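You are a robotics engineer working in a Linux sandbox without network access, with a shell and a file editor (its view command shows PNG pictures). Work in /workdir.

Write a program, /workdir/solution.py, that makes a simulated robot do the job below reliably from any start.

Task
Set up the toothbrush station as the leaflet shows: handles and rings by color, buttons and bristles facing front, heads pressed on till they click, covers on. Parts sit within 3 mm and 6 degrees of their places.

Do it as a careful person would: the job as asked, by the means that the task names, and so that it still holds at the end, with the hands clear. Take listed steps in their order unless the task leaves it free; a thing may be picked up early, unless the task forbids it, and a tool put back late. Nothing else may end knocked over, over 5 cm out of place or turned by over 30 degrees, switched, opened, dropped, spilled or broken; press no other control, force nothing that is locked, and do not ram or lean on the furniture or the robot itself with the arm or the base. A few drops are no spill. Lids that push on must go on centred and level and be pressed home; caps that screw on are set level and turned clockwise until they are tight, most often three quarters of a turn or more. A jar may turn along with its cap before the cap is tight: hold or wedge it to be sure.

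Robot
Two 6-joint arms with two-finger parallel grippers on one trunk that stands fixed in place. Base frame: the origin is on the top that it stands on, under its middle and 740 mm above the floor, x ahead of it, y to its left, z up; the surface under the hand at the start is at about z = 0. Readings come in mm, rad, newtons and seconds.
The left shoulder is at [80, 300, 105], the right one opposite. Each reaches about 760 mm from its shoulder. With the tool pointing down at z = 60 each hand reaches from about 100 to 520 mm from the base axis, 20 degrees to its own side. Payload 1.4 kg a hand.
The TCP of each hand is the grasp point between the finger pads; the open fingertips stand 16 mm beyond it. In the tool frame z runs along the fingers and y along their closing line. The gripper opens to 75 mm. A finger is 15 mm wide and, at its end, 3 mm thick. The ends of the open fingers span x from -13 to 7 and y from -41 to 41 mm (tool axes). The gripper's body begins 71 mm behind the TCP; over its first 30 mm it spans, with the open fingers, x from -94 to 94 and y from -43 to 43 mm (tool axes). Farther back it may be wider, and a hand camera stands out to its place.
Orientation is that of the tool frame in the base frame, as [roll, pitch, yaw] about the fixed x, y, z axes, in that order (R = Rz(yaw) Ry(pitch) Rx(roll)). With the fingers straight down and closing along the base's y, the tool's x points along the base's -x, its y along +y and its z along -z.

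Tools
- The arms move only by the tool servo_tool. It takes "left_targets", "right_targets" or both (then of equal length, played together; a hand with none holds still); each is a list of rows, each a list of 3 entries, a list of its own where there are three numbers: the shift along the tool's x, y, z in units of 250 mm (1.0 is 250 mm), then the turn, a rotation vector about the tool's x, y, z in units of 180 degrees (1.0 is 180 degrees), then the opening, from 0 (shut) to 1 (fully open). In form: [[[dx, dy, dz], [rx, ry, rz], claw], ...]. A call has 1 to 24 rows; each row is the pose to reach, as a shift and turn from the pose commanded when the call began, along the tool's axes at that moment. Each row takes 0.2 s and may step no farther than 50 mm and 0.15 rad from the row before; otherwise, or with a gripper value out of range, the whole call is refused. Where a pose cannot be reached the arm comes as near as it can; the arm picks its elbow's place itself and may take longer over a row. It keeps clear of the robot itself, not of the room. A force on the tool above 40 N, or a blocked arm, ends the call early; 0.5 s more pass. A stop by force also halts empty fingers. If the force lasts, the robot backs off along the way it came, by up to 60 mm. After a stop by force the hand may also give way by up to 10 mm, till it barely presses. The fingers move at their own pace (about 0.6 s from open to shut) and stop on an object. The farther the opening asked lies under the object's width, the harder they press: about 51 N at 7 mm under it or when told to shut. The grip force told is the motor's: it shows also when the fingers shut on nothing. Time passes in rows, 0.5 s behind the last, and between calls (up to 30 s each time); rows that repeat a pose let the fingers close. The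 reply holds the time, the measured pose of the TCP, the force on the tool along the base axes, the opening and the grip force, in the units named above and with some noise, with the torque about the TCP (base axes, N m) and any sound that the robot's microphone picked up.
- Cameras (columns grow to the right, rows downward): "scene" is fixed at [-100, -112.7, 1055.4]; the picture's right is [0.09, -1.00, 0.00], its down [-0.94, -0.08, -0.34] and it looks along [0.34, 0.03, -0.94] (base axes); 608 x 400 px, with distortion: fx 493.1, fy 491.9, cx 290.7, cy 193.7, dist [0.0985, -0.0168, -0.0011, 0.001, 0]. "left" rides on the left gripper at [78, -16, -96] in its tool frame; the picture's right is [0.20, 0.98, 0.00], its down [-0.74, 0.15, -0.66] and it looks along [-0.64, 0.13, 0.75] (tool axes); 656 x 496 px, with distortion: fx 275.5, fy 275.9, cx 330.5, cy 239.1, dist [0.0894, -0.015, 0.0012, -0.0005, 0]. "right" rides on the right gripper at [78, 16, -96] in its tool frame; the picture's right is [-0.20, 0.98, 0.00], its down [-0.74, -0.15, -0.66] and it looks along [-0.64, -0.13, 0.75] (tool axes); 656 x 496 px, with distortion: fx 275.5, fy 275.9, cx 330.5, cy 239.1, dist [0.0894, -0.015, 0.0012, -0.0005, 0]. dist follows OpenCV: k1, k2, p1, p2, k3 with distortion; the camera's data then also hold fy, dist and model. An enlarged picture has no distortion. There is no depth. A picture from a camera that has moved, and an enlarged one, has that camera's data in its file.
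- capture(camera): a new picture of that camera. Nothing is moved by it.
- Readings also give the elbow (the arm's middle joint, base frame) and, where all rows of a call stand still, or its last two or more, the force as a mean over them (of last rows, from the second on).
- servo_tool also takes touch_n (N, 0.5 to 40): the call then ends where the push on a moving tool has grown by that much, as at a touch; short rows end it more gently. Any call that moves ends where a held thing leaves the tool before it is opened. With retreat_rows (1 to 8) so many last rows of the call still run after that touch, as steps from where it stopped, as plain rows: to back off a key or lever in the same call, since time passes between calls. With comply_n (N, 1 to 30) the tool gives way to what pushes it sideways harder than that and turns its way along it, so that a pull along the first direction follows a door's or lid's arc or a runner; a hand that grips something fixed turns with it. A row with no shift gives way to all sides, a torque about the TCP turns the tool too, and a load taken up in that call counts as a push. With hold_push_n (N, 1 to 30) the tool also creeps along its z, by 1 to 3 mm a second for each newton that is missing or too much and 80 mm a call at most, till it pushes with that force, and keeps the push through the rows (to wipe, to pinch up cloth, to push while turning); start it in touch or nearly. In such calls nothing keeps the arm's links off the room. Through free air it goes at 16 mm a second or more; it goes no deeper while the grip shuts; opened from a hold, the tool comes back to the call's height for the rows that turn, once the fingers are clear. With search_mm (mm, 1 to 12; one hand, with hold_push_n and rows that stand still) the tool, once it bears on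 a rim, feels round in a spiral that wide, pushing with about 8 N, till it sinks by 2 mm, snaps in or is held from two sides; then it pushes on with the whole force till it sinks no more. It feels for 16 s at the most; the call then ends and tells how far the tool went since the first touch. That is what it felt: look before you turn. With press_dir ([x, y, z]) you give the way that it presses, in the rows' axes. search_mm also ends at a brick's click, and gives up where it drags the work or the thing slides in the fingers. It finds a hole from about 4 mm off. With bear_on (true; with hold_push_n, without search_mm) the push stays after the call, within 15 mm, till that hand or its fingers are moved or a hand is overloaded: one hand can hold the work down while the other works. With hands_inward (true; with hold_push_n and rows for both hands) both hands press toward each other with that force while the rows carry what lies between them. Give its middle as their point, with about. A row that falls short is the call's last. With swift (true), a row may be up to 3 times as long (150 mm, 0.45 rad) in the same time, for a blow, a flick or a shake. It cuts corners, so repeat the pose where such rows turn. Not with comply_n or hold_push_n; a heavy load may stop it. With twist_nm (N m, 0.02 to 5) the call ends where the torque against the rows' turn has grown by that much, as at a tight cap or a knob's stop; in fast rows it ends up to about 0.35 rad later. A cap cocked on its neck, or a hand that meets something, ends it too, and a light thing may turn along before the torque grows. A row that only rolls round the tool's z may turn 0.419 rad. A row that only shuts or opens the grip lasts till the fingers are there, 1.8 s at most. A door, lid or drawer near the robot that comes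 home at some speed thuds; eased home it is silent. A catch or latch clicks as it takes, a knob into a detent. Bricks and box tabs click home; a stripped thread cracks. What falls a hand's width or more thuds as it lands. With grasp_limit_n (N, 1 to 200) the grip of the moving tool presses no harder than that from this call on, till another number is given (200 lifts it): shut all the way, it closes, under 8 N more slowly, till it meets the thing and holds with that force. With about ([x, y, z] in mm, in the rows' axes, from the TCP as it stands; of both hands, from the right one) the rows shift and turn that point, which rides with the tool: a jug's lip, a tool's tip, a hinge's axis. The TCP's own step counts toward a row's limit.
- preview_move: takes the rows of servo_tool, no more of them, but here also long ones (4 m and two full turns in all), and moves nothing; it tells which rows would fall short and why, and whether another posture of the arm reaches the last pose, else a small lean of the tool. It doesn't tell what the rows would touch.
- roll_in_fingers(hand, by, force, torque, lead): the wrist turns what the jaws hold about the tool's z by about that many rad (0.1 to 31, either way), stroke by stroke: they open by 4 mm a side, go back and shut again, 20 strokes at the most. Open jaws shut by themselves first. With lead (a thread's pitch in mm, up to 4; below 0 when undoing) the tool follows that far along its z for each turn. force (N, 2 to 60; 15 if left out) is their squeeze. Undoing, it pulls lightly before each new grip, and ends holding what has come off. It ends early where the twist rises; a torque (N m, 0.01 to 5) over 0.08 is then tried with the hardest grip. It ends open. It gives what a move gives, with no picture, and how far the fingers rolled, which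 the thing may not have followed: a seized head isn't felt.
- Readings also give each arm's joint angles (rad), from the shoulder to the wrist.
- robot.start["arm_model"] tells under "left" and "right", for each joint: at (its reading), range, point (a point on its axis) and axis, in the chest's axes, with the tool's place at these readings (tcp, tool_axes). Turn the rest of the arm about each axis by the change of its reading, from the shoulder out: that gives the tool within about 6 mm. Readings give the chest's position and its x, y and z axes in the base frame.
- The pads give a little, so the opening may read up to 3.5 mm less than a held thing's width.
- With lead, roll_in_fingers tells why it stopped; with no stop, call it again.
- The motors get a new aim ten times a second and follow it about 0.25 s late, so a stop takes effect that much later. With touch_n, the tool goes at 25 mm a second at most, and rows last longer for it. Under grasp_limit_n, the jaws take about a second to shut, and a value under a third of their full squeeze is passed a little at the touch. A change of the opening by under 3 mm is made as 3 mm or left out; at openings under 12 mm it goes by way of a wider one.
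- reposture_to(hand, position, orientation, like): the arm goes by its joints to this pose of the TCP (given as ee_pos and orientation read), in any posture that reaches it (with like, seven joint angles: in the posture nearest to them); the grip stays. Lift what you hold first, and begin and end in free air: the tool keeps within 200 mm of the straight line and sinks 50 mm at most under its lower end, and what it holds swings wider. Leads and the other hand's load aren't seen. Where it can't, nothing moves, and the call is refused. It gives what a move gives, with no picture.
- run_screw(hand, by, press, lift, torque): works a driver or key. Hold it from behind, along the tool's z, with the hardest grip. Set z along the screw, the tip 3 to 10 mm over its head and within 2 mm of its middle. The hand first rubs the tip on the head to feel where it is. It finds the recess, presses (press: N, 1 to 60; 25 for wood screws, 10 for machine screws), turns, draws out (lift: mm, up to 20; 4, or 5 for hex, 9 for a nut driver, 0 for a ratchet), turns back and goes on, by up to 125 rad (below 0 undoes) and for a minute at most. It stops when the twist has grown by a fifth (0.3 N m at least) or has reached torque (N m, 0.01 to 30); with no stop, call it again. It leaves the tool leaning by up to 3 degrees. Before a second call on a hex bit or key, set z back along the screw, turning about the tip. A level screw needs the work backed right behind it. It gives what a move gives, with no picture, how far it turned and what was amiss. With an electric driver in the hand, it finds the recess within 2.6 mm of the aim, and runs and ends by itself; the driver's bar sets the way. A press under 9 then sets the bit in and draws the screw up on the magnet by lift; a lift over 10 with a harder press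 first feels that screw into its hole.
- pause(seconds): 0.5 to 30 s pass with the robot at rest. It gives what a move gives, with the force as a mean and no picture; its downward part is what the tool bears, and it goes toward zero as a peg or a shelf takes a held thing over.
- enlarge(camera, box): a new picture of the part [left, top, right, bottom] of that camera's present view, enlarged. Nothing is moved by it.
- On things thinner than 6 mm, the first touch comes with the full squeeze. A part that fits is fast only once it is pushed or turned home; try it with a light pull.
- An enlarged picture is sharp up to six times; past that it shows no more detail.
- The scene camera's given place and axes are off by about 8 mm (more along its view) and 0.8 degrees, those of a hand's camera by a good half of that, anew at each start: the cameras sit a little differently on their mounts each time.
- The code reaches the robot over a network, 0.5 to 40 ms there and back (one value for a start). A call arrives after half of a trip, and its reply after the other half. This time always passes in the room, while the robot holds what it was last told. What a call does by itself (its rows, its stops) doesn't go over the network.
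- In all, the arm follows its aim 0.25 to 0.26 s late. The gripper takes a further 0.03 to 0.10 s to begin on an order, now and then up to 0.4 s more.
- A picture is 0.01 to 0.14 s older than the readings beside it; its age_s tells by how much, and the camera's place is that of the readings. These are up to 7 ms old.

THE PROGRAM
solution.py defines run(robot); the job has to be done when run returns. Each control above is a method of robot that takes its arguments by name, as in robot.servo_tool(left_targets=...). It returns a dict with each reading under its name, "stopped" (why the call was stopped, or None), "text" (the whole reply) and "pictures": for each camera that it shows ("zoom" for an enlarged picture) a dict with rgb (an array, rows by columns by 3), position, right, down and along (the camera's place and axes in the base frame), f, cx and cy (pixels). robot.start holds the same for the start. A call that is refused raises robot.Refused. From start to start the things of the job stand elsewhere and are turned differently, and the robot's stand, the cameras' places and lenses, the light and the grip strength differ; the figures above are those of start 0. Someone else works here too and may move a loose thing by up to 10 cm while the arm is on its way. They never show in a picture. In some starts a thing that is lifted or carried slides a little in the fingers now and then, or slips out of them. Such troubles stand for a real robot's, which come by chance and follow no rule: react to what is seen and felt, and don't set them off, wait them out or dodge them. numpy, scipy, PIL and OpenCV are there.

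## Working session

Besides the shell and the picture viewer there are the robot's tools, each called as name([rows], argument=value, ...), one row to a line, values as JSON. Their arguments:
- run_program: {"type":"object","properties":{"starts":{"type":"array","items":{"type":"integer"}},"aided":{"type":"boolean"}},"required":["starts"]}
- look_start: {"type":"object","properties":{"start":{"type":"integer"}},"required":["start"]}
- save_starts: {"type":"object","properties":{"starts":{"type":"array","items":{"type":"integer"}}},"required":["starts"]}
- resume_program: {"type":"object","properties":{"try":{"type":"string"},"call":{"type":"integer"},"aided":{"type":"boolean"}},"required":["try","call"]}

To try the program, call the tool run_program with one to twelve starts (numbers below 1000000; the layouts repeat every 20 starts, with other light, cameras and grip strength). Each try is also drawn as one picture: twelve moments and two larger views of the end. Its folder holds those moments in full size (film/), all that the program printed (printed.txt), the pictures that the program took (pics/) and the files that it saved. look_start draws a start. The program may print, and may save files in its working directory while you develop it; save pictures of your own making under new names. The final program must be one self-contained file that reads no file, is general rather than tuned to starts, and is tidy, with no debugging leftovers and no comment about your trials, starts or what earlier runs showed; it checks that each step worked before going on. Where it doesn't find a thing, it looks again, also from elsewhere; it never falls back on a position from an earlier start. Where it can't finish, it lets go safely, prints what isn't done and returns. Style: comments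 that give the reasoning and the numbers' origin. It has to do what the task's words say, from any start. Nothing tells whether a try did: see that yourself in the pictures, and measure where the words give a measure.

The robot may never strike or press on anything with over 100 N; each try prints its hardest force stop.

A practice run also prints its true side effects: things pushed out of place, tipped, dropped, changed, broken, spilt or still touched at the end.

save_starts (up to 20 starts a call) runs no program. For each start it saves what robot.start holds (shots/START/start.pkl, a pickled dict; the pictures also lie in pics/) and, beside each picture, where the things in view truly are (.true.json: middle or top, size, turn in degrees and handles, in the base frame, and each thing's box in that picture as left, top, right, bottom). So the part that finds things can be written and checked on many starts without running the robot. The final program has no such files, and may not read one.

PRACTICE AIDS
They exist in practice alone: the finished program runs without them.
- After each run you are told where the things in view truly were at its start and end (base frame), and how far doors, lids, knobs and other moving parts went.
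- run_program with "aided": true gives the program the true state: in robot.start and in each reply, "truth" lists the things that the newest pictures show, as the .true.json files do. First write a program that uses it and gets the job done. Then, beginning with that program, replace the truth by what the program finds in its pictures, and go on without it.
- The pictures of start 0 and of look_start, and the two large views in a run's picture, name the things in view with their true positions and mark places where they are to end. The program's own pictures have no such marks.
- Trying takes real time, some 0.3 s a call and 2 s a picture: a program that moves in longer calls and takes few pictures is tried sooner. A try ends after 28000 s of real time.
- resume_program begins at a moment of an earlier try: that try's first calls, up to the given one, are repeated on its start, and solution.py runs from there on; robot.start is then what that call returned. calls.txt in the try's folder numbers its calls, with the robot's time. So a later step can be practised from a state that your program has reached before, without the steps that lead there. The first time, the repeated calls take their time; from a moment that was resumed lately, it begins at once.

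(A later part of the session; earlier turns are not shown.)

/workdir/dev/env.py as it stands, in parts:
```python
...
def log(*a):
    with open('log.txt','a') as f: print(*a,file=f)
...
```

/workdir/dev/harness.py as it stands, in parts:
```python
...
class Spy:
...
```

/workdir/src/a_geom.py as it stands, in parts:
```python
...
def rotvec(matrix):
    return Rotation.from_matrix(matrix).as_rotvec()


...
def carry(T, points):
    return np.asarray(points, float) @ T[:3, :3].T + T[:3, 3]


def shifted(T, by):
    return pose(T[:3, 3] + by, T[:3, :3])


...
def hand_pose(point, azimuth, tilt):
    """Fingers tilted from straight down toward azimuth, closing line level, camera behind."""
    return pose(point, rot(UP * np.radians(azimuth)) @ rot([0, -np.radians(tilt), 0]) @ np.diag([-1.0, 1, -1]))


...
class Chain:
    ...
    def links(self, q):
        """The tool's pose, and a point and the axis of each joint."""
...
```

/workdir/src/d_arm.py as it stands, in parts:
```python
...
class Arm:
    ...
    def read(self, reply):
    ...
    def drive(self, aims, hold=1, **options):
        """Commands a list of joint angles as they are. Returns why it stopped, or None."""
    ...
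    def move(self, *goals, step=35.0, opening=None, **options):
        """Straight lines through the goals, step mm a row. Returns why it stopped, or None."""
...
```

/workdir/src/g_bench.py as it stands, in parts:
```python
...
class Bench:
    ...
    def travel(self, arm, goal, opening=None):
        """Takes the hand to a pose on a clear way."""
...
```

```bash
cd /workdir; cat src/h_station.py src/i_moves.py
```

```text
# ----------------------------------------------------------------------------------------------
# Step 1: the station
# ----------------------------------------------------------------------------------------------
def find_handle(picture, colour, around, reach):
    """A handle that stands on the tray, or None."""
    best, most = None, 0.6
    for _, place in picture.spots(colour, 25.5, (20, 116), around, reach)[:3]:
        handle = Thing(handle_pieces(colour, 20)[:1], upright(place + TRAY_FLOOR * UP, -90))
        fit([(picture, handle)], [Freedom(handle, (15, 15, 3), (0.7, 0.7, 0.01))], (12, 8, 5, 3, 1.5, 1))
        share, count = picture.support(handle)
        if share > most and count > 35:
            best, most = Thing(handle_pieces(colour, 20), handle.pose), share
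    return best


def survey_handles(bench):
    """Finds the handles, and from their row the tray."""
    arm, found = bench.left, {}
    for point, azimuth in (((370, 190), -10), ((370, 110), -20), ((360, 280), 0), ((370, 190), -45), ((370, 190), 25)):
        if len(found) < 4 and bench.view(arm, np.array([*point, 50.0]), 190, azimuth, 28):
            picture = arm.look()
            for colour in set(COLOURS) - set(found):
                handle = find_handle(picture, colour, (380, 190), 220)
                if handle:
                    found[colour] = handle
    if len(found) < 4:
        raise Trouble("the handles can't be found")
    feet = np.array(sorted((handle.pose[:3, 3] for handle in found.values()), key=lambda foot: -foot[1]))
    row = feet[3] - feet[0]
    tray = upright(feet.mean(0) * [1, 1, 0], np.degrees(np.arctan2(row[1], row[0])))
    for colour, handle in found.items():
        bench.things[colour + " handle"] = Thing(handle.pieces, upright(handle.pose[:3, 3], yaw_of(tray)))
    bench.things["tray"] = Thing(TRAY, tray)
    # Bins and cloths stand some way past the tray's left rim.
    bench.things["bins"] = Thing([Piece(slab((300, 400), (0, 150), at=(-335, -60)))], tray)
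    bench.things["brush zone"] = Thing([Piece(slab((200, 16), (0, 71), at=(0, -64))),
                                        Piece(slab((250, 130), (0, 35), at=(0, -150)))], tray)


def station_goal(bench):
    """Where the station is best worked on: its front along the tray's right rim."""
    rim = carry(bench.things["tray"].pose, [[125, 37, 0], [125, -213, 0]])[:, 1].min()
    # 15 mm from the rim; its near end 30 mm from the trunk's foot.
    return upright([215.0, rim - 85.0, 0], 180)


def drag_station(bench, waypoints):
    """Grips the station's bar with the right hand and slides it toward the last waypoint, as far as
    the wrist can roll."""
    arm, station = bench.right, bench.station
    path = [station.pose]
    for waypoint in waypoints:
        distance, angle = gap(path[-1], waypoint)
        path += [blend(path[-1], waypoint, share)
                 for share in np.linspace(0, 1, int(max(distance / 12, angle / 0.09)) + 2)[1:]]
    # The tips go 18 mm down the bar's sides, which keeps them over the fence.
    grips = [hand_pose(ROW_MIDDLE - 2 * UP, azimuth, 0) for azimuth in (0, 180)]
    space = bench.space(arm, ["station", "station zone"])

    def steps(grip):
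        for i, where in enumerate(path):
            q, mark = space.comfortable(where @ grip)
            if mark < 0.3 or space.clearance(q, 60 if i else 75) < 5:
                return i
        return len(path)

    grip = max(grips, key=steps)
    path = path[:steps(grip)]
    if len(path) < 2:
        raise Trouble("the station's bar can't be gripped")
    bench.travel(arm, shifted(station.pose @ grip, 55 * UP), 75)
    seen = Thing(STATION, station.pose)
    picture = arm.look()
    fit([(picture, seen)], [Freedom(seen, (5, 5, 3), (1, 1, 2), carry(seen.pose, ROW_MIDDLE))], (6, 4, 2, 1))
    if picture.support(seen)[0] < 0.6:
        return
    goal = upright(seen.pose[:3, 3], yaw_of(seen.pose)) @ grip
    arm.settle(shifted(goal, 25 * UP), 2)
    arm.move(goal, step=8)
    arm.grip(0)
    log('gripped',arm.opening, seen.pose[:3,3],station.pose[:3,3],len(path))
    bench.station_moves += 1
    if abs(arm.opening - 56) < 5:
        height = (arm.tool[2, 3] - (path[0] @ grip)[2, 3]) * UP
        lag, twist = np.zeros(3), 0.0
        # The soft wrist trails by up to 15 mm and 8 degrees: each stretch makes up for the last one's lag.
        for stretch in [path[i:i + 4] for i in range(1, len(path), 4)] + [path[-1:]] * 3:
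            goals = [shifted(where @ grip, height) for where in stretch]
            pull = 3 * unit((goals[-1][:3, 3] - arm.tool[:3, 3]) * [1, 1, 0])
            stopped = arm.move(*[pose(T[:3, 3] + lag, rot(twist * UP) @ T[:3, :3]) for T in goals], step=20, force=pull)
            log('  drag',goals[-1][:3,3]-arm.tool[:3,3],np.degrees(rotvec(goals[-1][:3,:3]@arm.tool[:3,:3].T)),arm.force,round(arm.opening,1),stopped)
            lag = np.clip(lag + 0.7 * (goals[-1][:3, 3] - arm.tool[:3, 3]) * [1, 1, 0], -20, 20)
            twist = np.clip(twist + 0.7 * rotvec(goals[-1][:3, :3] @ arm.tool[:3, :3].T)[2], -0.2, 0.2)
            if stopped:
                break
        arm.drive([arm.motors])
        station.pose = upright((arm.tool @ inverse(grip))[:3, 3] * [1, 1, 0], yaw_of(arm.tool @ inverse(grip)))
    arm.grip(75)
    arm.move(shifted(arm.tool, 55 * UP), step=15)


def place_station(bench):
    """Slides the station on the table until it faces the brush tray."""
    goal = station_goal(bench)
    # Turning, it sweeps a circle of 152 mm: that fits between the trays, the trunk and the leaflet.
    hub = np.array([240.0, goal[1, 3] - 77.0, 0])
    for _ in range(7):
        now = bench.station.pose
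        distance, angle = gap(now, goal)
        log('station',now[:3,3],yaw_of(now),'goal',goal[:3,3])
        if distance < 12 and angle < np.radians(4):
            return
        turning = [upright(hub, yaw_of(now)), upright(hub, 180)] if angle > np.radians(12) else []
        drag_station(bench, turning + [goal])
        bench.locate_station(bench.right)
    raise Trouble("the station can't be turned toward the tray")


def set_up(bench):
    left, right = bench.arms
    if not bench.wake(right, [(260, -110), (260, -40), (260, -200), (200, -110), (320, -110)]):
        raise Trouble("the station can't be found")
    bench.calibrate(right, [(130, -45, 20), (130, 45, 20), (150, 0, 42), (90, 0, 8)])
    bench.travel(right, RIGHT_PARK)
    bench.wake(left, [carry(bench.station.pose, ROW_MIDDLE)[:2] + [0, shift] for shift in (0, 60, 120)])
    bench.calibrate(left, [(170, -30, 35), (150, 25, 30)])
    survey_handles(bench)
    bench.travel(left, LEFT_PARK)
    place_station(bench)
    bench.travel(right, RIGHT_PARK)
    del bench.things["station zone"]
    bench.calibrate(left, [(130, -20, 20), (140, -45, 38), (120, 25, 25), (70, -10, 30)])


RIGHT_PARK = hand_pose([270, -370, 190], -20, 15)
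LEFT_PARK = hand_pose([290, 270, 220], -5, 20)


# ----------------------------------------------------------------------------------------------
# Taking a part and bringing it over its place
# ----------------------------------------------------------------------------------------------
def cube(middle, half):
    return middle + half * np.array(list(itertools.product((-1, 1), repeat=3)))


def extent(thing, margin=0.0):
    corners = np.vstack([piece.corners for piece in thing.pieces])
    low, high = corners.min(0) - margin, corners.max(0) + margin
    return carry(thing.pose, cube((low + high) / 2, (high - low) / 2))


def neighbours(bench, name):
    """The things that may hide the named one."""
    return [thing for other, thing in bench.things.items()
            if other != name and any(piece.paint for piece in thing.pieces)]


def examine(bench, arm, name, doubt, turn=5.0):
    """Refines the pose of a thing that stands within doubt mm of where it is thought to be."""
    thing = bench.things[name]
    picture = arm.look(extent(thing, doubt))
    seen, others = Thing(thing.pieces, thing.pose), neighbours(bench, name)
    sd = fit([(picture, seen)], [Freedom(seen, (doubt, doubt, 2), (0.7, 0.7, turn))],
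        [reach for reach in (10, 7, 4) if reach <= doubt] + [2.5, 1.5, 0.8, 0.6], others)
    log('  examine',name,seen.pose[:3,3],round(yaw_of(seen.pose),1),round(lean_of(seen.pose),1),'moved',seen.pose[:3,3]-thing.pose[:3,3],picture.support(seen, others),sd[0],picture.n)
    if picture.support(seen, others)[0] < 0.6:
        return False
    thing.pose = seen.pose
    return True


def watch(bench, points, working):
    """Posts the right camera where it sees the points aslant to the left hand's pose working."""
    arm, middle = bench.right, points.mean(0)
    hand = fingers_at(working, 45) + [Thing(PALM + [CAMERAS["left"]], working)]
    blockers = [thing for thing in neighbours(bench, None)
                if np.linalg.norm((thing.pose[:3, 3] - middle)[:2]) > 30 and thing is not bench.station]
    facing = attitude_of(working)[0]

    def serves(T):
        lens = copy.copy(arm.lens)
        lens.pose, lens.hand = T @ arm.mount, fingers_at(T, 75) + [Thing(PALM, T)]
        sight = middle - lens.eye
        aslant = abs(wrap(np.degrees(np.arctan2(sight[1], sight[0])) - facing, 180))
        return (aslant > 28 and np.linalg.norm(sight) < 360 and lens.shows(lens.project(points), 40).all()
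                and not lens.hidden(points, blockers).any())

    space = bench.space(arm, extra=hand + [Thing(PALM, shifted(working, 45 * UP))])
    if arm.correction is not None and serves(arm.tool) and space.clearance(arm.q, 75) > 15:
        return True
    options = []
    for aslant, rise, distance, tilt, turn in itertools.product(
            (45, -45, 35, -35, 55, -55), (22, 32), (260, 300, 340), (20, 32, 44), (0, -25, 25)):
        azimuth = facing + 180 + aslant
        eye = middle + distance * (np.sin(np.radians(rise)) * UP - np.cos(np.radians(rise)) * heading(azimuth))
        T = hand_pose(eye, azimuth + turn, tilt) @ pose(-arm.mount[:3, 3])
        if abs(wrap(azimuth + turn - bench.radial(arm, T[:3, 3]))) < 100 and serves(T):
            options.append((abs(abs(aslant) - 45) / 40 + (distance - 260) / 200 + (rise - 22) / 50 + abs(turn) / 250, [T]))
    choice = bench.best(space, options, 75, least=15)
    log('  post',len(options),choice and (choice[0],choice[1][0][:3,3],attitude_of(choice[1][0])))
    if choice is None:
        bench.travel(arm, RIGHT_PARK, 75)
        return False
    bench.travel(arm, choice[1][0], 75)
    # The two arms disagree by some millimetres: the station, as the left one knows it, settles that.
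    picture = arm.look(extent(bench.station, 15))
    before = picture.pose
    fit([(picture, bench.station)], [Freedom(picture, 8, 1, middle)], (10, 7, 4, 2, 1, 1), neighbours(bench, "station"))
    arm.correction = picture.pose @ inverse(before)
    log('  correction',carry(arm.correction,middle)-middle,np.degrees(rotvec(arm.correction[:3,:3])),picture.support(bench.station,neighbours(bench,"station")),picture.n)
    return True


def measure(bench, name, targets, points, doubt=2.0, loose=0.7):
    """Finds the held part and the things under it in enlarged pictures of the points."""
    arm, second = bench.left, bench.right.correction is not None
    pictures = [arm.look(points)]
    part, under = bench.things[name], [bench.things[target] for target in targets]
    part.pose = arm.tool @ bench.held[arm][1]
    middle = points.mean(0)
    freedoms = [Freedom(part, loose, 1.5 * loose, arm.tool[:3, 3]), Freedom(under, doubt, 0.5, middle)]
    if second:
        pictures.append(bench.right.look(points))
        pictures[1].hand += pictures[0].hand
        freedoms.append(Freedom(pictures[1], doubt, 0.3, middle))
        before = pictures[1].pose
    sd = fit([(picture, thing) for picture in pictures for thing in [part] + under], freedoms,
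        [reach for reach in (6, 4) if reach <= 1.5 * doubt] + [2.5, 1.5, 0.8, 0.6], neighbours(bench, None))
    if second:
        bench.right.correction = pictures[1].pose @ inverse(before) @ bench.right.correction
    bench.held[arm] = name, inverse(arm.tool) @ part.pose
    log('  measure',[f.moved[:3] for f in freedoms],np.degrees(freedoms[0].moved[3:]),[round(p.support(t,neighbours(bench,None))[0],2) for p in pictures for t in [part]+under],pictures[0].n)


def find(picture, pieces, paint, diameter, heights, around, reach, yaws=(-90,), hole=0.0, ahead=0.0, others=(), floor=TRAY_FLOOR):
    """The things of one kind that stand upright near a place, the best fitting first."""
    found = []
    for score, place in picture.spots(paint, diameter, np.add(heights, floor), around, reach, hole)[:7]:
        tries = []
        for yaw in yaws:
            thing = Thing(pieces, upright(place + floor * UP, yaw) @ pose(-ahead * FRONT))
            fit([(picture, thing)], [Freedom(thing, (6, 6, 1.5), (0.5, 0.5, 15))], (6, 4, 2.5, 1.5, 1, 0.8), others)
            tries.append((picture.support(thing, others)[0], thing))
        share, thing = max(tries, key=lambda attempt: attempt[0])
        log('  find',paint,round(score,2),round(share,2),thing.pose[:3,3],round(yaw_of(thing.pose)))
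        if share > 0.5:
            found.append((share, thing))
    return [thing for _, thing in sorted(found, key=lambda entry: -entry[0])]


def tip_grip(short, height, turn, tilt):
    """A grip from a part's front, with the fingertips short of its axis and above its foot by so much."""
    return hand_pose(height * UP - short * heading(90 + turn), 90 + turn, tilt) @ pose(-FINGERTIP)
```

```bash
cd /workdir; cat dev/env.py dev/harness.py dev/shape.py dev/plot.py dev/res.py dev/show.py; cat solution.py
```

```text
# loads the sources into the caller's globals:  exec(open('/workdir/dev/env.py').read())
import sys,time,pickle,glob,os
sys.path.insert(0,'/workdir/dev')
for _f in sorted(glob.glob('/workdir/src/*.py')): exec(compile(open(_f).read(),_f,'exec'))
np.set_printoptions(precision=2,suppress=True,linewidth=200)
def log(*a):
    with open('log.txt','a') as f: print(*a,file=f)
def truth(reply,name):
    return [t for t in reply['truth'] if name in t['name']]
def draw(pic,things,scale=1.0,color=(0,255,255),im=None):
    if im is None: im=(np.clip(pic.levels[0][...,::-1],0,1)*255).astype(np.uint8).copy()
    for t in things:
        for p in t.pieces:
            X,_=pic.outline(t,p,things)
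            if len(X):
                for u in pic.project(X): cv2.circle(im,(int(u[0]*8),int(u[1]*8)),8,color,-1,16,3)
    return im if scale==1 else cv2.resize(im,None,fx=scale,fy=scale,interpolation=cv2.INTER_AREA)
exec(open('/workdir/dev/harness.py').read())
def overlay(pic,things,others=(),reach=1.0):
    im=(np.clip(pic.levels[0][...,::-1],0,1)**0.7*255).astype(np.uint8).copy()
    for t in things:
        for p in t.pieces:
            if not p.paint: continue
            X,N=pic.outline(t,p,list(things)+list(others))
            if len(X):
                f,w=pic.edges(X,N,p.paint,reach)
                for u,v,k in zip(pic.project(X),f,w):
                    good=k>0.5 and np.linalg.norm(u-v)<1+0.3*pic.focal[0]/np.linalg.norm(X[0]-pic.eye)
                    cv2.circle(im,(int(u[0]*8),int(u[1]*8)),10,(0,255,0) if good else (0,255,255) if k>0.5 else (0,0,255),-1,16,3)
    return im
def profile(pic,T,hs,r0,span=4,px=12):
    """rectified picture of the plane through the axis facing the camera (x right, h up)"""
    away=unit((T[:3,3]-pic.eye)-T[:3,2]*((T[:3,3]-pic.eye)@T[:3,2])); side=np.cross(away,T[:3,2])
    xs=np.arange(-r0-span,r0+span,1/px); H=np.arange(hs[1],hs[0],-1/px)
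    P=T[:3,3]+xs[None,:,None]*side+H[:,None,None]*T[:3,2]
    im=(np.clip(pic.sample(pic.project(P))[...,::-1],0,1)**0.7*255).astype(np.uint8).copy()
    for h in range(int(np.ceil(hs[0])),int(hs[1])+1):
        y=int((hs[1]-h)*px); cv2.line(im,(0,y),(10 if h%5 else 22,y),(0,255,255),1)
        if h%5==0: cv2.putText(im,str(h),(24,y+4),0,.4,(0,255,255))
    for x in range(-int(r0+span),int(r0+span)+1):
        u=int((x+r0+span)*px); cv2.line(im,(u,0),(u,8 if x%5 else 18),(0,255,255),1)
    return im
exec(open('/workdir/dev/shape.py').read())
# dev wrapper: counts calls, logs, checkpoints
import traceback
class Spy:
    def __init__(s,robot,n=0): s._r=robot; s.n=n; s.start=robot.start; s.Refused=robot.Refused; s.truth={}; s.cost={}; s.last=robot.start; s.note(robot.start)
    def note(s,r):
        s.last=r
        if 'truth' in r: s.seen=r['truth']
    def __getattr__(s,k):
        if k.startswith('_'): raise AttributeError(k)
        f=getattr(s._r,k)
        def g(**a):
            s.n+=1; t=time.time(); r=f(**a); s.note(r); c=s.cost.setdefault(k,[0,0]); c[0]+=1; c[1]+=time.time()-t; return r
        return g
def checkpoint(bench,name):
    spy=bench.left.robot
    for a in bench.arms: a.robot=None
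    held=bench.held; bench.held={a.side:v for a,v in held.items()}
    import pickle as P
    class Pk(P.Pickler):
        def persistent_id(s,o): return ('cls',o.__name__) if isinstance(o,type) and globals().get(o.__name__) is o else None
    with open(f'{name}.ckpt','wb') as f: Pk(f).dump((spy.n,bench))
    bench.held=held
    for a in bench.arms: a.robot=spy
    log('CHECKPOINT',name,'call',spy.n,'clock',spy.last.get('clock'),{k:(v[0],round(v[1])) for k,v in spy.cost.items()},'cpu',round(time.process_time()))
def restore(robot,path):
    import pickle as P
    class Up(P.Unpickler):
        def persistent_load(s,p): return globals()[p[1]]
    n,bench=Up(open(path,'rb')).load(); spy=Spy(robot,n)
    for a in bench.arms: a.robot=spy
    bench.held={a:bench.held[a.side] for a in bench.arms if a.side in bench.held}
    return bench
def guarded(f):
    def run(robot):
        try: f(robot)
        except Exception: log(traceback.format_exc()); print(traceback.format_exc()[-300:])
    return run
_look=Arm.look
def _saving_look(self,*a,**k):
    p=_look(self,*a,**k); spy=self.robot
    if isinstance(spy,Spy):
        os.makedirs('looks',exist_ok=True); shot=next(iter(spy.last['pictures'].values())); p.n=spy.n
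        d={k:v for k,v in shot.items() if k!='rgb'}; d['png']=cv2.imencode('.png',np.asarray(shot['rgb']))[1]
        pickle.dump((d,p.pose,self.tool,self.opening,self.white,self.side,spy.last.get('truth')),open(f'looks/{spy.n:04d}.pkl','wb'))
    return p
Arm.look=_saving_look
_send=Arm.send
def _logging_send(self,*a,**k):
    r=_send(self,*a,**k)
    if r and isinstance(self.robot,Spy): log('   STOP call',self.robot.n,self.side,r,self.tool[:3,3],self.force)
    return r
Arm.send=_logging_send
def rundir(run,start=''): return sorted(glob.glob(f'/workdir/runs/{int(run):03d}_start{start}' + ('*' if start=='' else '')))[-1]
def load(run,start,n):
    d,T,tool,opening,white,side,tr=pickle.load(open(f'{rundir(run,start)}/looks/{n:04d}.pkl','rb')); d['rgb']=cv2.imdecode(d['png'],1)
    p=Picture(d,T,fingers_at(tool,opening),white); p.tool=tool; p.side=side; p.truth=tr; p.n=n; return p
def looks(run,start): return [int(f[-8:-4]) for f in sorted(glob.glob(f'{rundir(run,start)}/looks/*.pkl'))]
# shape calibration: shapefit(make, params, groups); group = dict(pics=[...], pose=T, fixed=[Thing...], make_args=(), sd=(shift,turn))
def shapefit(make,params,groups,reaches=(2,1.2,.8,.6),psd=1.0):
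    names=list(params); p=np.array([params[k] for k in names],float); p0=p.copy()
    def mv(T,x,piv): return pose(piv+x[:3],rot(x[3:]))@pose(-piv)@T
    for reach in reaches:
        obs=[]; off=len(p); slots=[]
        for g in groups:
            g['thing']=Thing(make(dict(zip(names,p)),*g.get('args',())),g['pose']); allt=[g['thing']]+g.get('fixed',[])
            g['piv']=g['pose'][:3,3].copy(); g['o']=off; off+=6*(1+len(g['pics']))
            for k,pic in enumerate(g['pics']):
                for ti,t in enumerate(allt):
                    for pi,pc in enumerate(t.pieces):
                        if not pc.paint: continue
                        X,N=pic.outline(t,pc,allt+g.get('hide',[]))
                        if len(X):
                            f,w=pic.edges(X,N,pc.paint,reach); sc=pic.focal[0]/np.linalg.norm(X-pic.eye,axis=1)
                            ok=w>0.5
                            if ok.any(): obs.append((g,k,ti,pi,f[ok],N[ok]*(-1 if pc.hole else 1),1/(0.1*sc[ok]+0.5)))
        def res(x):
            out=[(x[:len(p)]+p-p0)/psd]; P=dict(zip(names,p+x[:len(p)])); cache={}
            for g in groups:
                o=g['o']; s,t=g.get('sd',(5,2)); sd=np.r_[np.ones(3)*s,np.ones(3)*np.radians(t)]; out.append(x[o:o+6]/sd)
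                out.append(x[o+6:o+6+6*len(g['pics'])]/np.tile([5,5,5,.02,.02,.02] if g.get('fixed') else [.3,.3,.3,.003,.003,.003],len(g['pics'])))
            for g,k,ti,pi,f,N,w in obs:
                o=g['o']; a=g.get('args',())
                if a not in cache: cache[a]=make(P,*a,corners=True)
                C=carry(mv(g['pose'],x[o:o+6],g['piv']),cache[a][pi]) if ti==0 else carry(g['fixed'][ti-1].pose,g['fixed'][ti-1].pieces[pi].corners)
                pic=g['pics'][k]; u=pic.pixels(carry(inverse(mv(pic.pose,x[o+6+6*k:o+12+6*k],g['piv'])),C))
                out.append(((u@N.T).max(0)-(f*N).sum(1))*w)
            return np.concatenate(out)
        r=least_squares(res,np.zeros(off),loss='cauchy',f_scale=1.5*reach,max_nfev=6,x_scale='jac',diff_step=None); x=r.x
        p+=x[:len(p)]
        for g in groups:
            o=g['o']; g['pose']=mv(g['pose'],x[o:o+6],g['piv'])
            for k,pic in enumerate(g['pics']): pic.pose=mv(pic.pose,x[o+6+6*k:o+12+6*k],g['piv'])
    sd=np.sqrt(np.diag(np.linalg.pinv(r.jac.T@r.jac)))[:len(p)]
    print('  '.join(f'{k}={v:.2f}±{s:.2f}' for k,v,s in zip(names,p,sd)))
    P=dict(zip(names,p))
    for g in groups: g['thing']=Thing(make(P,*g.get('args',())),g['pose'])
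    return P
def maker(f):
    def make(P,*a,corners=False):
        L=f(type('P',(),P),*a)
        return [np.asarray(l[0],float) for l in L] if corners else [Piece(*l) for l in L]
    return make
def ckpt(path): return restore(type('R',(),dict(start={},Refused=None))(),'/workdir/runs/'+path+'.ckpt')
import numpy as np, cv2
def panel(series,title='',size=(480,300),dots=True):
    W,H=size; im=np.full((H,W,3),255,np.uint8)
    xs=np.concatenate([s[0] for s in series]); ys=np.concatenate([s[1] for s in series])
    x0,x1,y0,y1=xs.min(),xs.max(),ys.min(),ys.max(); x1+=1e-9;y1+=1e-9
    f=lambda x,y:(int(40+(x-x0)/(x1-x0)*(W-50)),int(H-20-(y-y0)/(y1-y0)*(H-40)))
    for t in np.linspace(0,1,5):
        y=y0+t*(y1-y0); cv2.line(im,f(x0,y),f(x1,y),(220,)*3); cv2.putText(im,'%.1f'%y,(0,f(x0,y)[1]),0,.35,(0,0,0))
        x=x0+t*(x1-x0); cv2.line(im,f(x,y0),f(x,y1),(220,)*3); cv2.putText(im,'%.1f'%x,(f(x,y0)[0]-15,H-5),0,.35,(0,0,0))
    for s,c in zip(series,[(200,0,0),(0,0,220),(0,150,0),(0,150,200),(150,0,150),(0,0,0)]):
        P=[f(x,y) for x,y in zip(*s)]
        for a,b in zip(P,P[1:]): cv2.line(im,a,b,c,1,16)
        if dots:
            for a in P: cv2.circle(im,a,2,c,-1)
    cv2.putText(im,title,(50,14),0,.45,(0,0,0)); return im
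def grid(ims,cols,path='/workdir/v/a.png'):
    h=max(i.shape[0] for i in ims); w=max(i.shape[1] for i in ims); out=np.zeros((h*((len(ims)+cols-1)//cols),w*cols,3),np.uint8)
    for k,i in enumerate(ims): out[k//cols*h:k//cols*h+i.shape[0],k%cols*w:k%cols*w+i.shape[1]]=i
    cv2.imwrite(path,out)
def rows(*rs,path='/workdir/v/a.png'):
    out=[]
    for r in rs:
        h=max(i.shape[0] for i in r); out.append(np.hstack([cv2.copyMakeBorder(i,0,h-i.shape[0],0,2,0) for i in r]))
    w=max(i.shape[1] for i in out); cv2.imwrite(path,np.vstack([cv2.copyMakeBorder(i,0,2,0,w-i.shape[1],0) for i in out]))
#!/usr/bin/env python3
# tail of logs: res.py RUN [n] [grep]
import sys,glob,re
n=int(sys.argv[2]) if len(sys.argv)>2 else 30
for d in sorted(glob.glob(f'/workdir/runs/{int(sys.argv[1]):03d}_*')):
    try: L=open(d+'/log.txt').read().splitlines()
    except Exception: L=[]
    if len(sys.argv)>3: L=[l for l in L if re.search(sys.argv[3],l)]
    print('==',d.split('/')[-1]); print('\n'.join(re.sub(r'\s+',' ',l).replace('[ ','[').replace(' ]',']')[:220] for l in L[-n:]))
#!/usr/bin/env python3
# show.py RUN START cols width n1 n2 ...   (upright)
exec(open('/workdir/dev/env.py').read())
from plot import *
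run,start,cols,w=sys.argv[1:5]; w=int(w); ims=[]; al=looks(run,start); ns=[]
for a in sys.argv[5:]:
    lo,hi=(a.split('-')*2)[:2]; ns+=[n for n in al if int(lo)<=n<=int(hi)]
for n in ns:
    p=load(run,start,n); im=cv2.resize(overlay(p,[]),(w,w*496//656),interpolation=cv2.INTER_AREA)[::-1,::-1].copy(); cv2.putText(im,f'{n} {p.side[0]}',(5,20),0,.6,(0,255,255),2); ims.append(im)
grid(ims,int(cols)); print(ns)
exec(open('/workdir/dev/env.py').read())
@guarded
def run(robot):
    bench=restore(robot,'/workdir/runs/013_start0/two.ckpt')
    L,R=bench.arms; spy=L.robot; T=bench.things
    T['station'].pieces=STATION
    for c in COLOURS: T[c+' handle'].pieces=handle_pieces(c,26 if c in('blue','orange') else 20)
    def tr(name,near=None):
        t=[t for t in spy.seen if name in t['name']]
        if near is not None: t.sort(key=lambda t:np.linalg.norm(np.array(t['centre'])-near))
        return t and [t[0][k] for k in('centre','yaw','tilt')]
    bench.view(L,np.array([280,190,20.]),130,-10,15)
    a=L.reply; log('before',L.command[:3,3],L.reading[:3,3]); L.command=L.reading; L.read(spy.reposture_to(hand='left',position=a['left_ee_pos'],orientation=a['left_orientation'],like=a['left_joint angles'])); log('reposture',L.reading[:3,3],L.reply['clock']-a['clock'],L.reply['text'][-200:])
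    G=L.tool
    for d in (20,-20,0): L.move(shifted(G,d*np.ones(3))); log('err',L.tool[:3,3]-G[:3,3]-d)
    p=L.look()
    for c in COLOURS:
        f=find(p,RINGS[c],c,21.5,(0,9),(280,190),120,hole=10)
        if f: T[c+' ring']=f[0]
    for i,f in enumerate(find(p,COVER,'sky',24,(0,30),(280,190),200,yaws=(0,45,90,135))): T['cover %d'%i]=f
    for i,c in enumerate(COLLARS): T['head %d'%i]=Thing(HEAD,T['tray'].pose@pose(c+64*FRONT))
    del T['brush zone']
    handle=T['blue handle']
    def pick(name,short,height,seat,width,rise,skip=()):
        thing=T[name]; opts=[]
        for tilt in (20,24,28,32,36,40):
            for turn in (0,10,-10,20,-20) if 'ring' in name else (0,):
                g=tip_grip(short,height,turn,tilt)
                opts.append((abs(tilt-28)/30+abs(turn)/25,[thing.pose@g,shifted(thing.pose@g,75*UP),seat()@g,shifted(seat()@g,rise*UP)],g))
        c=bench.best(bench.space(L,[name,'blue handle','blue ring',*skip],alone=True),opts,width+16); grip=c[2]; log(name,c[0],attitude_of(grip))
        bench.travel(L,shifted(thing.pose@grip,(75 if 'head' in name else 50)*UP),width+18)
        examine(bench,L,name,7)
        L.move(shifted(thing.pose@grip,14*UP),step=15)
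        examine(bench,L,name,3); log(tr(name.split()[-1 if 'ring' in name else 0],thing.pose[:3,3]))
        L.settle(thing.pose@grip,0.8,3); log('settled',(thing.pose@grip)[:3,3]-L.tool[:3,3],np.degrees(gap(thing.pose@grip,L.tool)[1]))
        L.grip(0); log('opening',L.opening,L.reply['left_gripper_force'])
        bench.held[L]=name,inverse(L.tool)@thing.pose
        L.move(shifted(L.tool,35*UP),step=8); log('lifted',L.opening,L.force)
        thing.pose=L.tool@bench.held[L][1]
        examine(bench,L,name,3); bench.held[L]=name,inverse(L.tool)@thing.pose
        return thing,grip
    def show():
        bench.travel(R,hand_pose([270,-180,120],85,55),75)
        bench.travel(L,hand_pose([260,30,260],-95,65))
        R.look(cube(carry(L.tool,[0,0,10]),25))
        bench.travel(R,RIGHT_PARK)
    def hover(name,thing,grip,seat,entry,targets,half):
        pts=cube(carry(seat(),[0,0,entry]),np.array([14,14,half]))
        watch(bench,carry(seat(),[[0,0,entry-half],[0,0,entry+half]]),seat()@grip)
        goal=lambda h: shifted(seat(),h*UP)@inverse(bench.held[L][1])
        bench.travel(L,goal(entry+18))
        for h,d in ((18,4),(3,2),(2,1.5)):
            if h<18: L.settle(goal(entry+h),0.6,3,point=bench.held[L][1][:3,3])
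            measure(bench,name,targets,np.vstack([pts,extent(Thing(thing.pieces,L.tool@bench.held[L][1]),3)]) if h==18 else pts,d,2 if h==18 else .7)
            rel=inverse(seat())@thing.pose
            log('rel',rel[:3,3],np.degrees(rotvec(rel[:3,:3])),tr('blue brush'))
        return goal,pts
    def state(tag,seat): rel=inverse(seat())@L.tool@bench.held[L][1]; log(tag,rel[:3,3],np.degrees(rotvec(rel[:3,:3])),L.force,L.reply.get('sound'),L.reply.get('sounds'))
    def release(name,thing,width):
        L.drive([L.motors]); L.grip(width+14)
        thing.pose=L.tool@bench.held.pop(L)[1]
        L.move(L.tool@pose([0,0,-60]),step=15)
        examine(bench,L,name,3); rel=inverse(handle.pose)@thing.pose
        log('END',rel[:3,3],np.degrees(rotvec(rel[:3,:3])),tr('blue brush'),tr(name.split()[-1 if 'ring' in name else 0],thing.pose[:3,3]))
    seat=lambda: handle.pose@pose(112.7*UP)
    thing,grip=pick('blue ring',3,1.2,seat,21.5,45)
    goal,pts=hover('blue ring',thing,grip,seat,27.3,['blue handle'],22)
    for h in (20,12,7,2,-2,-6): L.move(goal(h),step=3); state('down %d'%h,seat)
    release('blue ring',thing,21.5); checkpoint(bench,'ring')
    seat=lambda: handle.pose@pose(121.8*UP)
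    name=min((k for k in T if k.startswith('head')),key=lambda k:abs(T[k].pose[1,3]-160))
    thing,grip=pick(name,2,4,seat,14,40); show()
    goal,pts=hover(name,thing,grip,seat,18.2,['blue handle','blue ring'],22)
    for h in (14,10,6,2,-1): L.move(goal(h),step=2); state('down %d'%h,seat)
    for F in (5,10,15,20,25,30):
        L.move(goal(-1),step=0.5,force=-F*UP,point=bench.held[L][1][:3,3]); state('press %d'%F,seat); log(L.reply['text'][-150:])
        if 'click' in L.reply['text']: break
    L.look(pts); R.look(pts); log(list(L.reply))
    release(name,thing,14); checkpoint(bench,'head')
    head=thing; hname=name
    name=min((k for k in T if k.startswith('cover')),key=lambda k:abs(T[k].pose[1,3]-160))
    T[name].pose=upright(T[name].pose[:3,3],-90+wrap(yaw_of(T[name].pose)+90,180))
    seat=lambda: head.pose@pose([0,-3.5,38])
    thing,grip=pick(name,2,10,seat,20,45,[hname]); show()
    goal,pts=hover(name,thing,grip,seat,28,[hname],26)
    for h in (24,18,12,6,2,-2,-6): L.move(goal(h),step=2); state('down %d'%h,seat)
    for F in (5,10):
        L.move(goal(-6),step=0.5,force=-F*UP,point=bench.held[L][1][:3,3]); state('press %d'%F,seat)
    L.look(pts); R.look(pts)
    release(name,thing,20); checkpoint(bench,'cover')
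```

```bash
cd /workdir; ls start0/pics runs runs/019_start0 runs/019_start0/film | head -80; cat runs/019_start0/log.txt | cut -c1-260 | tail -75
```

```text
runs:
002_start2
003_start2
004_start14
005_start2
006_start14
006_start3
006_start4
007_start14
007_start3
008_start14
008_start3
009_start14
009_start3
010_start14
011_start0
011_start14
011_start2
012_start0
012_start14
012_start2
013_start0
014_start0
015_start0
016_start0
017_start0
018_start0
019_start0

runs/019_start0:
calls.txt
cover.ckpt
film
film.png
head.ckpt
log.txt
looks
pics
printed.txt
ring.ckpt
solution.py

runs/019_start0/film:
00_212s.png
01_224s.png
02_240s.png
03_269s.png
04_287s.png
05_302s.png
06_321s.png
07_338s.png
08_356s.png
09_400s.png
10_426s.png
11_442s.png

start0/pics:
000_left.json
000_left.png
000_right.json
000_right.png
000_scene.json
000_scene.png
[]
settled [ 0.29 -0.51  1.23] 0.5256119539027255
opening 13.0 51.6
lifted 13.0 [ 0.1  1.  -3.7]
  examine head 2 [351.9  160.93  37.56] -86.2 0.3 moved [-0.64  0.14  0.26] (0.6978618470888174, 263) [0.33 0.21 0.09 0.33 0.54 0.91] 201
  post 156 (0.0, array([ 236.74, -153.24,  235.68]), (np.float64(43.63884320761065), np.float64(44.0)))
  correction [-0.74  0.51  1.64] [-0.01 -0.01  0.  ] (1.0, 60) 209
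  measure [array([ 0.36, -0.18, -0.07]), array([-0.78,  0.44, -0.41]), array([ 0.23,  1.58, -2.41])] [ 0.2  -0.75 -2.05] [0.72, 0.47, 0.08, 0.91, 0.59, 0.04] 211
rel [-2.39  0.69 36.24] [-0.13  0.69 -2.02] [[304.0, -61.0, 82.0], 176.0, 0]
  measure [array([0.04, 0.07, 0.11]), array([ 0.19,  0.44, -0.36]), array([-0.06,  0.06,  0.06])] [-0.16 -0.15 -0.01] [0.94, 0.3, 0.12, 0.96, 0.57, 0.05] 216
rel [-1.05 -1.09 18.02] [-0.45  0.09  0.46] [[304.0, -61.0, 82.0], 176.0, 0]
  measure [array([-0.18,  0.09, -0.01]), array([-0.48, -0.03,  0.22]), array([-0.48,  0.26,  0.14])] [-0.24 -0.29 -0.05] [0.9, 0.36, 0.16, 0.92, 0.59, 0.03] 221
rel [-1.6  -0.03 21.61] [ 0.44  0.56 -0.25] [[304.0, -61.0, 82.0], 176.0, 0]
down 14 [-2.01  3.57 18.89] [0.88 0.83 0.02] [ 3.8 -3.3  3.8] None None
down 10 [-4.27  4.19 18.26] [1.57 1.34 0.35] [ 2.4 -3.   4.7] None None
down 6 [-8.45  8.09 18.08] [2.5  2.29 0.31] [ 2.4 -1.7 10.6] None None
down 2 [-10.06   9.5   17.57] [ 3.01  2.98 -0.03] [ 2.2 -1.2 12.3] None None
down -1 [-10.73  10.33  17.24] [ 3.48  3.37 -0.03] [ 1.5 -0.7 13.2] None None
press 5 [-4.55  4.55  4.44] [ 1.51  1.74 -0.52] [ 0.9  0.2 15. ] None None
 turn about the tool's z of: [1.396, -2.618]
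chest position: [-0.0, 0.0, 105.0]
chest axes: [[1.0, 0.0, 0.0002], [0.0, 1.0, 0.0], [-0.0002, 0.0, 1.0]]
press 10 [-1.83  2.29  2.76] [0.17 0.21 0.  ] [-2.7  4.1 12.4] None None
 turn about the tool's z of: [1.571, -2.618]
chest position: [-0.0, 0.0, 105.0]
chest axes: [[1.0, 0.0, 0.0001], [0.0, 1.0, 0.0], [-0.0001, 0.0, 1.0]]
press 15 [ 0.61 -0.93  0.78] [0.52 0.64 0.04] [ 1.5 -1.  17.4] None None
 turn about the tool's z of: [1.571, -2.618]
chest position: [-0.0, 0.0, 105.0]
chest axes: [[1.0, 0.0, 0.0002], [0.0, 1.0, 0.0], [-0.0002, 0.0, 1.0]]
press 20 [-0.6   0.46 -5.27] [-1.09 -0.49  0.04] [-1.2  2.3 20.7] None None
the tool's z of: [1.571, -2.618]
chest position: [-0.0, 0.0, 105.0]
chest axes: [[1.0, 0.0, 0.0002], [0.0, 1.0, 0.0], [-0.0002, 0.0, 1.0]]
heard: snap
press 25 [  1.44  -3.19 -10.35] [-0.82 -0.37  0.15] [ 1.  -1.5 24.1] None None
 turn about the tool's z of: [1.571, -2.618]
chest position: [-0.0, 0.0, 105.0]
chest axes: [[1.0, 0.0, 0.0002], [0.0, 1.0, 0.0], [-0.0002, 0.0, 1.0]]
press 30 [ -0.19  -1.89 -11.5 ] [-1.82 -1.31  0.31] [-2.2  3.3 26.4] None None
bout the tool's z of: [1.571, -2.618]
chest position: [-0.0, 0.0, 105.0]
chest axes: [[1.0, 0.0, 0.0003], [0.0, 1.0, -0.0001], [-0.0003, 0.0001, 1.0]]
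['stopped', 'text', 'clock', 'left_ee_pos', 'left_orientation', 'left_wrist_force', 'left_moment', 'left_opening', 'left_gripper_force', 'left_joint angles', 'left_elbow', 'right_ee_pos', 'right_orientation', 'right_wrist_force', 'right_moment', 'right_opening
  examine head 2 [316.52 -63.22 131.38] 176.6 1.0 moved [-0.86 -1.71 -1.26] (0.8458941578865051, 338) [0.2  1.17 0.39 0.56 0.2  0.74] 240
END [ -0.56   4.98 120.17] [-0.01 -0.92 -2.08] [[304.0, -61.0, 82.0], 172.0, 0] []
CHECKPOINT head call 240 clock None {'servo_tool': (62, 307), 'reposture_to': (1, 1), 'capture': (1, 1), 'enlarge': (25, 23)} cpu 10
cover 3 0.4 (np.float64(90.0), np.float64(40.0))
  examine cover 3 [240.89 160.19   0.73] -89.1 0.1 moved [ 7.27 -2.77 -3.34] (0.9145299145299145, 117) [0.74 0.2  0.43 0.34 0.67 0.92] 242
  examine cover 3 [244.82 159.17   1.53] -89.7 0.4 moved [ 3.93 -1.01  0.8 ] (0.5601273119381407, 127) [0.95 0.29 0.25 0.42 0.61 1.31] 244
[[242.0, 160.0, 19.0], -89.0, 0]
settled [-0.93  1.38 -0.78] 0.4144539622494586
opening 18.8 51.2
lifted 18.8 [ 1.3  0.8 -3.7]
  examine cover 3 [239.22 161.48  36.9 ] -93.5 0.4 moved [ 0.06 -1.45  2.13] (0.40933295993962504, 68) [1.2  0.28 0.26 0.6  0.67 1.84] 250
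  post 158 (0.0, array([ 234.04, -150.93,  281.28]), (np.float64(41.554951950132484), np.float64(44.0)))
  correction [ 0.  0. -0.] [0. 0. 0.] (0.0, 0) 257
  measure [array([ 0.49, -0.78,  1.62]), array([-0.14, -0.61, -1.62]), array([-1.54, -1.92, -4.17])] [-0.83  3.61  0.94] [0.34, 0.79, 0.1, 0.56] 259
rel [ 3.25 -1.44 48.34] [ 0.65 -3.84  1.24] [[304.0, -61.0, 82.0], 172.0, 0]
  measure [array([-1.34, -0.27,  0.36]), array([-0.96,  0.6 ,  1.38]), array([0.23, 0.22, 0.81])] [-0.17  0.65 -0.56] [0.29, 0.79, 0.08, 0.7] 264
rel [ 2.35  0.67 27.27] [ 0.11 -1.03 -0.99] [[303.0, -61.0, 82.0], 172.0, 0]
  measure [array([-0.84, -0.26, -0.29]), array([0.18, 0.  , 0.78]), array([-1.41,  1.39, -0.16])] [ 0.1   0.58 -0.11] [0.19, 0.18, 0.18, 0.61] 269
rel [-0.63  0.28 26.85] [-0.17 -0.26  0.05] [[305.0, -61.0, 82.0], 172.0, 1]
down 24 [ 1.06  1.07 27.3 ] [0.51 0.33 0.  ] [ 5.3 -2.7  4.6] None None
down 18 [-1.52  2.07 27.11] [1.28 1.11 0.14] [ 4.1 -3.6  5.4] None None
down 12 [-6.99  7.54 26.41] [2.7  2.47 0.2 ] [ 0.2 -1.3  7.8] None None
down 6 [-13.19  14.36  25.75] [ 4.21  3.96 -0.16] [ 1.4 -2.3 10.6] None None
down 2 [-14.85  17.17  24.89] [ 5.02  4.62 -0.56] [-0.9 -0.5  9.1] None None
down -2 [-15.89  18.85  24.32] [ 5.77  5.28 -0.76] [ 0.1 -1.8 12.6] None None
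down -6 [-16.3   19.56  23.66] [ 6.07  5.36 -0.55] [ 1.4 -1.6 13.6] None None
press 5 [ -7.27   4.99 -12.59] [0.27 0.41 0.75] [-0.3 -3.9 10.8] None None
press 10 [  0.96   0.79 -13.21] [-0.38 -1.1  -0.03] [-1.9 -3.1  2. ] None None
  examine cover 3 [319.14 -66.98 161.43] 175.4 1.7 moved [ 0.83  0.07 -0.02] (0.1, 100) [0.47 2.17 1.28 0.7  0.68 3.39] 288
END [ -2.4    8.76 150.24] [ 1.01 -1.39 -2.2 ] [[303.0, -61.0, 82.0], 171.0, 1] [[285.0, -205.0, 11.0], -108.0, 90]
CHECKPOINT cover call 288 clock None {'servo_tool': (96, 527), 'reposture_to': (1, 1), 'capture': (1, 1), 'enlarge': (39, 36)} cpu 14
```

View /workdir/start0/pics/000_scene.png

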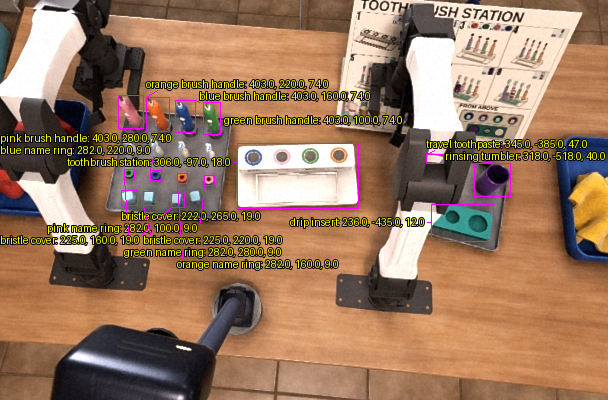

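```bash
cd /workdir; cp solution.py dev/exp_parts.py
cat > solution.py <<'EOF'
exec(open('/workdir/dev/env.py').read())
SUBSETS=np.array(list(itertools.product((0,1),repeat=6)),float)
SCAT=np.array([2.5,2,2,2.5,2.5,4])/1000
def nudge(self,goal,point=(0,0,0),hold=1,rows=1):
    tool,points,axes=self.chain.links(self.q+self.offsets); here=carry(tool,point)
    W=np.array([1,1,.4,29,29,29]); J=np.hstack([np.cross(axes,here-points),axes]).T*W[:,None]
    miss=np.r_[carry(goal,point)-here,rotvec(goal[:3,:3]@tool[:3,:3].T)]*W
    steps=[np.linalg.lstsq(J*S,miss,rcond=1e-6)[0]*S for S in SUBSETS]
    k=np.argmin([((miss-J@x)**2).sum()+((J*SCAT*S)**2).sum() for x,S in zip(steps,SUBSETS)]); x=steps[k]
    if not k: return None
    way=np.sign(x); q0=self.q.copy(); m0=self.motors.copy(); mid=self.band.mean(0)
    lead=np.where(way>0,self.band[1],np.where(way<0,self.band[0],mid))
    aims=[np.where(way!=0,q0+x*(i+1)/rows,m0)+lead for i in range(rows)]
    aims+=aims[-1:]*hold+[np.where(way!=0,q0+x,m0)+mid]
    self.drive(aims,hold=0)
    rec.append((q0,m0,x,self.band.copy(),self.q.copy(),self.motors.copy(),hold,rows))
    for side,used in enumerate((way<0,way>0)):
        self.band[side]=np.where(used,self.band[side]+0.5*np.clip(q0+x-self.q,-.012,.012),self.band[side])
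    return x
rec=[]
@guarded
def run(robot):
    bench=Bench(Spy(robot)); L=bench.left; rng=np.random.default_rng(1)
    L.move(hand_pose(L.tool[:3,3]+75*UP,0,18),step=20)
    for P,hold in (([300,-55,205],1),([140,-55,205],2),([250,-55,195],1),([190,-55,215],2)):
        G=hand_pose(P,-90,34); bench.travel(L,shifted(G,20*UP))
        for k in range(6):
            g=shifted(G,rng.uniform(-3,3,3)); L.move(g,step=8); out=[(L.tool[:3,3]-g[:3,3])]; n=0
            while n<5 and np.linalg.norm(out[-1]*[1,1,.4])>0.5:
                if nudge(L,g,hold=hold) is None: break
                n+=1; out.append(L.tool[:3,3]-g[:3,3])
            a=np.degrees(gap(L.tool,g)[1]); t=L.tool[:3,3].copy()
            x=nudge(L,shifted(g,-7*UP),hold=hold,rows=2)
            log(hold,[round(float(np.linalg.norm(o[:2])),1) for o in out],'z',round(out[-1][2],1),'ang',round(a,1),'down',x*1000,L.tool[:3,3]-g[:3,3])
            L.move(shifted(G,15*UP),step=15)
    pickle.dump(rec,open('rec.pkl','wb')); log(L.reply['clock'],L.robot.cost)
EOF
```

```text
(no output)
```

run_program(starts=[0], aided=true)

```text
start 0: the program ran to its end; ended at 166 s after 128 calls; force stops 0; side effects: none; picture: runs/020_start0/film.png
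truly, at the start (base frame, mm): toothbrush station middle [306.0, -97.0, 18.0], turned -84.0 degrees; drip insert middle [236.0, -435.0, 12.0], turned -101.0 degrees; rinsing tumbler middle [318.0, -518.0, 40.0], turned -101.0 degrees; travel toothpaste middle [345.0, -385.0, 47.0], turned -101.0 degrees; floss pot middle [332.0, -450.0, 21.0], turned -101.0 degrees; blue brush handle middle [403.0, 160.0, 74.0], turned -90.0 degrees; blue name ring middle [282.0, 220.0, 9.0], turned -90.0 degrees; bristle cover middle [222.0, 265.0, 19.0], turned 28.0 degrees; pink brush handle middle [403.0, 280.0, 74.0], turned -90.0 degrees; pink name ring middle [282.0, 100.0, 9.0], turned -90.0 degrees; bristle cover middle [225.0, 220.0, 19.0], turned -90.0 degrees; green brush handle middle [403.0, 100.0, 74.0], turned -90.0 degrees; green name ring middle [282.0, 280.0, 9.0], turned -90.0 degrees; bristle cover middle [225.0, 160.0, 19.0], turned -90.0 degrees; orange brush handle middle [403.0, 220.0, 74.0], turned -90.0 degrees; orange name ring middle [282.0, 160.0, 9.0], turned -90.0 degrees
truly, at the end (base frame, mm): toothbrush station middle [306.0, -97.0, 18.0], turned -84.0 degrees; drip insert middle [236.0, -435.0, 12.0], turned -101.0 degrees; rinsing tumbler middle [318.0, -518.0, 40.0], turned -101.0 degrees; travel toothpaste middle [345.0, -385.0, 47.0], turned -101.0 degrees; floss pot middle [332.0, -450.0, 21.0], turned -101.0 degrees; blue brush handle middle [403.0, 160.0, 74.0], turned -90.0 degrees; bristle cover middle [222.0, 265.0, 19.0], turned 28.0 degrees; pink brush handle middle [403.0, 280.0, 74.0], turned -90.0 degrees; bristle cover middle [225.0, 220.0, 19.0], turned -90.0 degrees; green brush handle middle [403.0, 100.0, 74.0], turned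 -90.0 degrees; bristle cover middle [225.0, 160.0, 19.0], turned -90.0 degrees; orange brush handle middle [403.0, 220.0, 74.0], turned -90.0 degrees; bristle cover middle [233.0, 120.0, 19.0], turned 109.0 degrees; sonic brush head middle [339.0, 280.0, 37.0], turned -90.0 degrees; sonic brush head middle [339.0, 220.0, 37.0], turned -90.0 degrees; sonic brush head middle [339.0, 160.0, 37.0], turned -90.0 degrees
```

```bash
cd /workdir; python3 dev/res.py 20 40
```

```text
== 020_start0
1 [0.8, 0.8, 0.6, 0.6, 0.6, 0.6] z 1.0 ang 0.9 down [0. 14.39 6.28 0. 0. 0.] [0.12 -0.63 -8.06]
1 [1.8, 0.1] z -0.1 ang 0.6 down [0. -0. 25.96 -17.4 0. 0.] [-0.19 0.33 -6.05]
1 [1.2, 1.0, 0.6] z -0.2 ang 0.8 down [0. -16.68 52.67 -39.07 0. 0.] [0.45 -0.26 -8.68]
1 [0.6, 0.8, 0.5, 0.5, 0.4, 1.2] z 1.7 ang 0.6 down [0. 9.45 14.42 0. 0. 0.] [0.47 -0.62 -6.66]
1 [0.9, 0.5, 0.6, 0.6, 0.6, 0.5] z -0.2 ang 0.3 down [0. -0. 25.73 -18.58 0. 10.03] [-0.33 0.68 -7.46]
1 [1.2, 0.4] z -0.6 ang 0.3 down [0. 8.27 8.66 0. 0. -7.27] [-1.17 2.22 -8.54]
2 [1.2, 0.1] z -0.1 ang 0.4 down [0. 0. 25.18 -18.05 0. 0.] [-0.23 0.42 -7.08]
2 [0.3] z -0.1 ang 0.5 down [0. 12.13 7.5 0. 0. 6.27] [-0.14 0.38 -8.61]
2 [1.2, 0.5, 0.6, 0.1] z -0.6 ang 0.4 down [0. -11.5 40.04 -34.12 0. 0.] [0.16 -0.23 -6.52]
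2 [0.7, 0.1] z -0.4 ang 0.2 down [0. 0. 24.47 -18. 0. 0.] [-0.23 0.34 -7.1]
2 [0.2] z 0.1 ang 0.2 down [0. 0. 26.46 -20.12 0. 0.] [-0.02 -0.37 -7.15]
2 [0.1] z -0.4 ang 0.1 down [0. 0. 24.61 -18.52 0. 0.] [0.18 -0.64 -7.38]
1 [0.7, 0.4] z -0.1 ang 0.2 down [0. 0. 26.33 -21.46 0. 6.91] [0.15 0.11 -8.52]
1 [0.6, 0.7, 0.9, 0.7, 0.7, 0.5] z -0.0 ang 0.1 down [0. -0. 25.37 -16.59 0. -5.09] [-0.4 1.14 -6.76]
1 [0.6, 0.0] z 0.6 ang 0.4 down [0. -0. 28.49 -21.03 0. 0.] [-0.22 0.34 -5.16]
1 [1.4, 0.8, 0.2] z -0.4 ang 0.4 down [0. 0. 24.55 -17.54 0. 0.] [-0.52 0.9 -8.31]
1 [1.3, 1.0, 1.4, 0.7, 0.6, 0.4] z -0.5 ang 0.2 down [0. 9.66 7.79 0. 0. -5.58] [-0.79 1.25 -6.39]
1 [2.0, 0.8, 0.9, 0.5, 0.3] z 0.4 ang 0.5 down [0. 0. 27.1 -18.59 0. 0.] [-0.66 0.88 -8.18]
2 [0.9, 0.3] z -0.7 ang 0.7 down [0. 9.1 8.37 0. 0. 0.] [-0.6 0.83 -10.08]
2 [0.8, 0.2] z -0.8 ang 0.5 down [0. -0. 22.85 -15.59 0. 0.] [0.14 -0.74 -7.73]
2 [0.7, 0.5, 0.5, 1.0, 0.4, 0.1] z -0.4 ang 0.5 down [0. -15.99 48.27 -39.8 0. 0.] [-0.13 -0.48 -7.71]
2 [0.8, 0.4] z 0.7 ang 0.3 down [0. 0. 28.93 -21.62 0. 0.] [0.13 -0.2 -6.77]
2 [0.5] z -0.1 ang 0.3 down [0. -0. 26.16 -19.73 0. 0.] [0.07 0.09 -7.11]
2 [1.0, 0.3] z 0.1 ang 0.2 down [0. -0. 26.57 -19.46 0. 0.] [-0.54 0.84 -8.26]
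165.6 {'servo_tool': [128, 133.84723567962646]}
```

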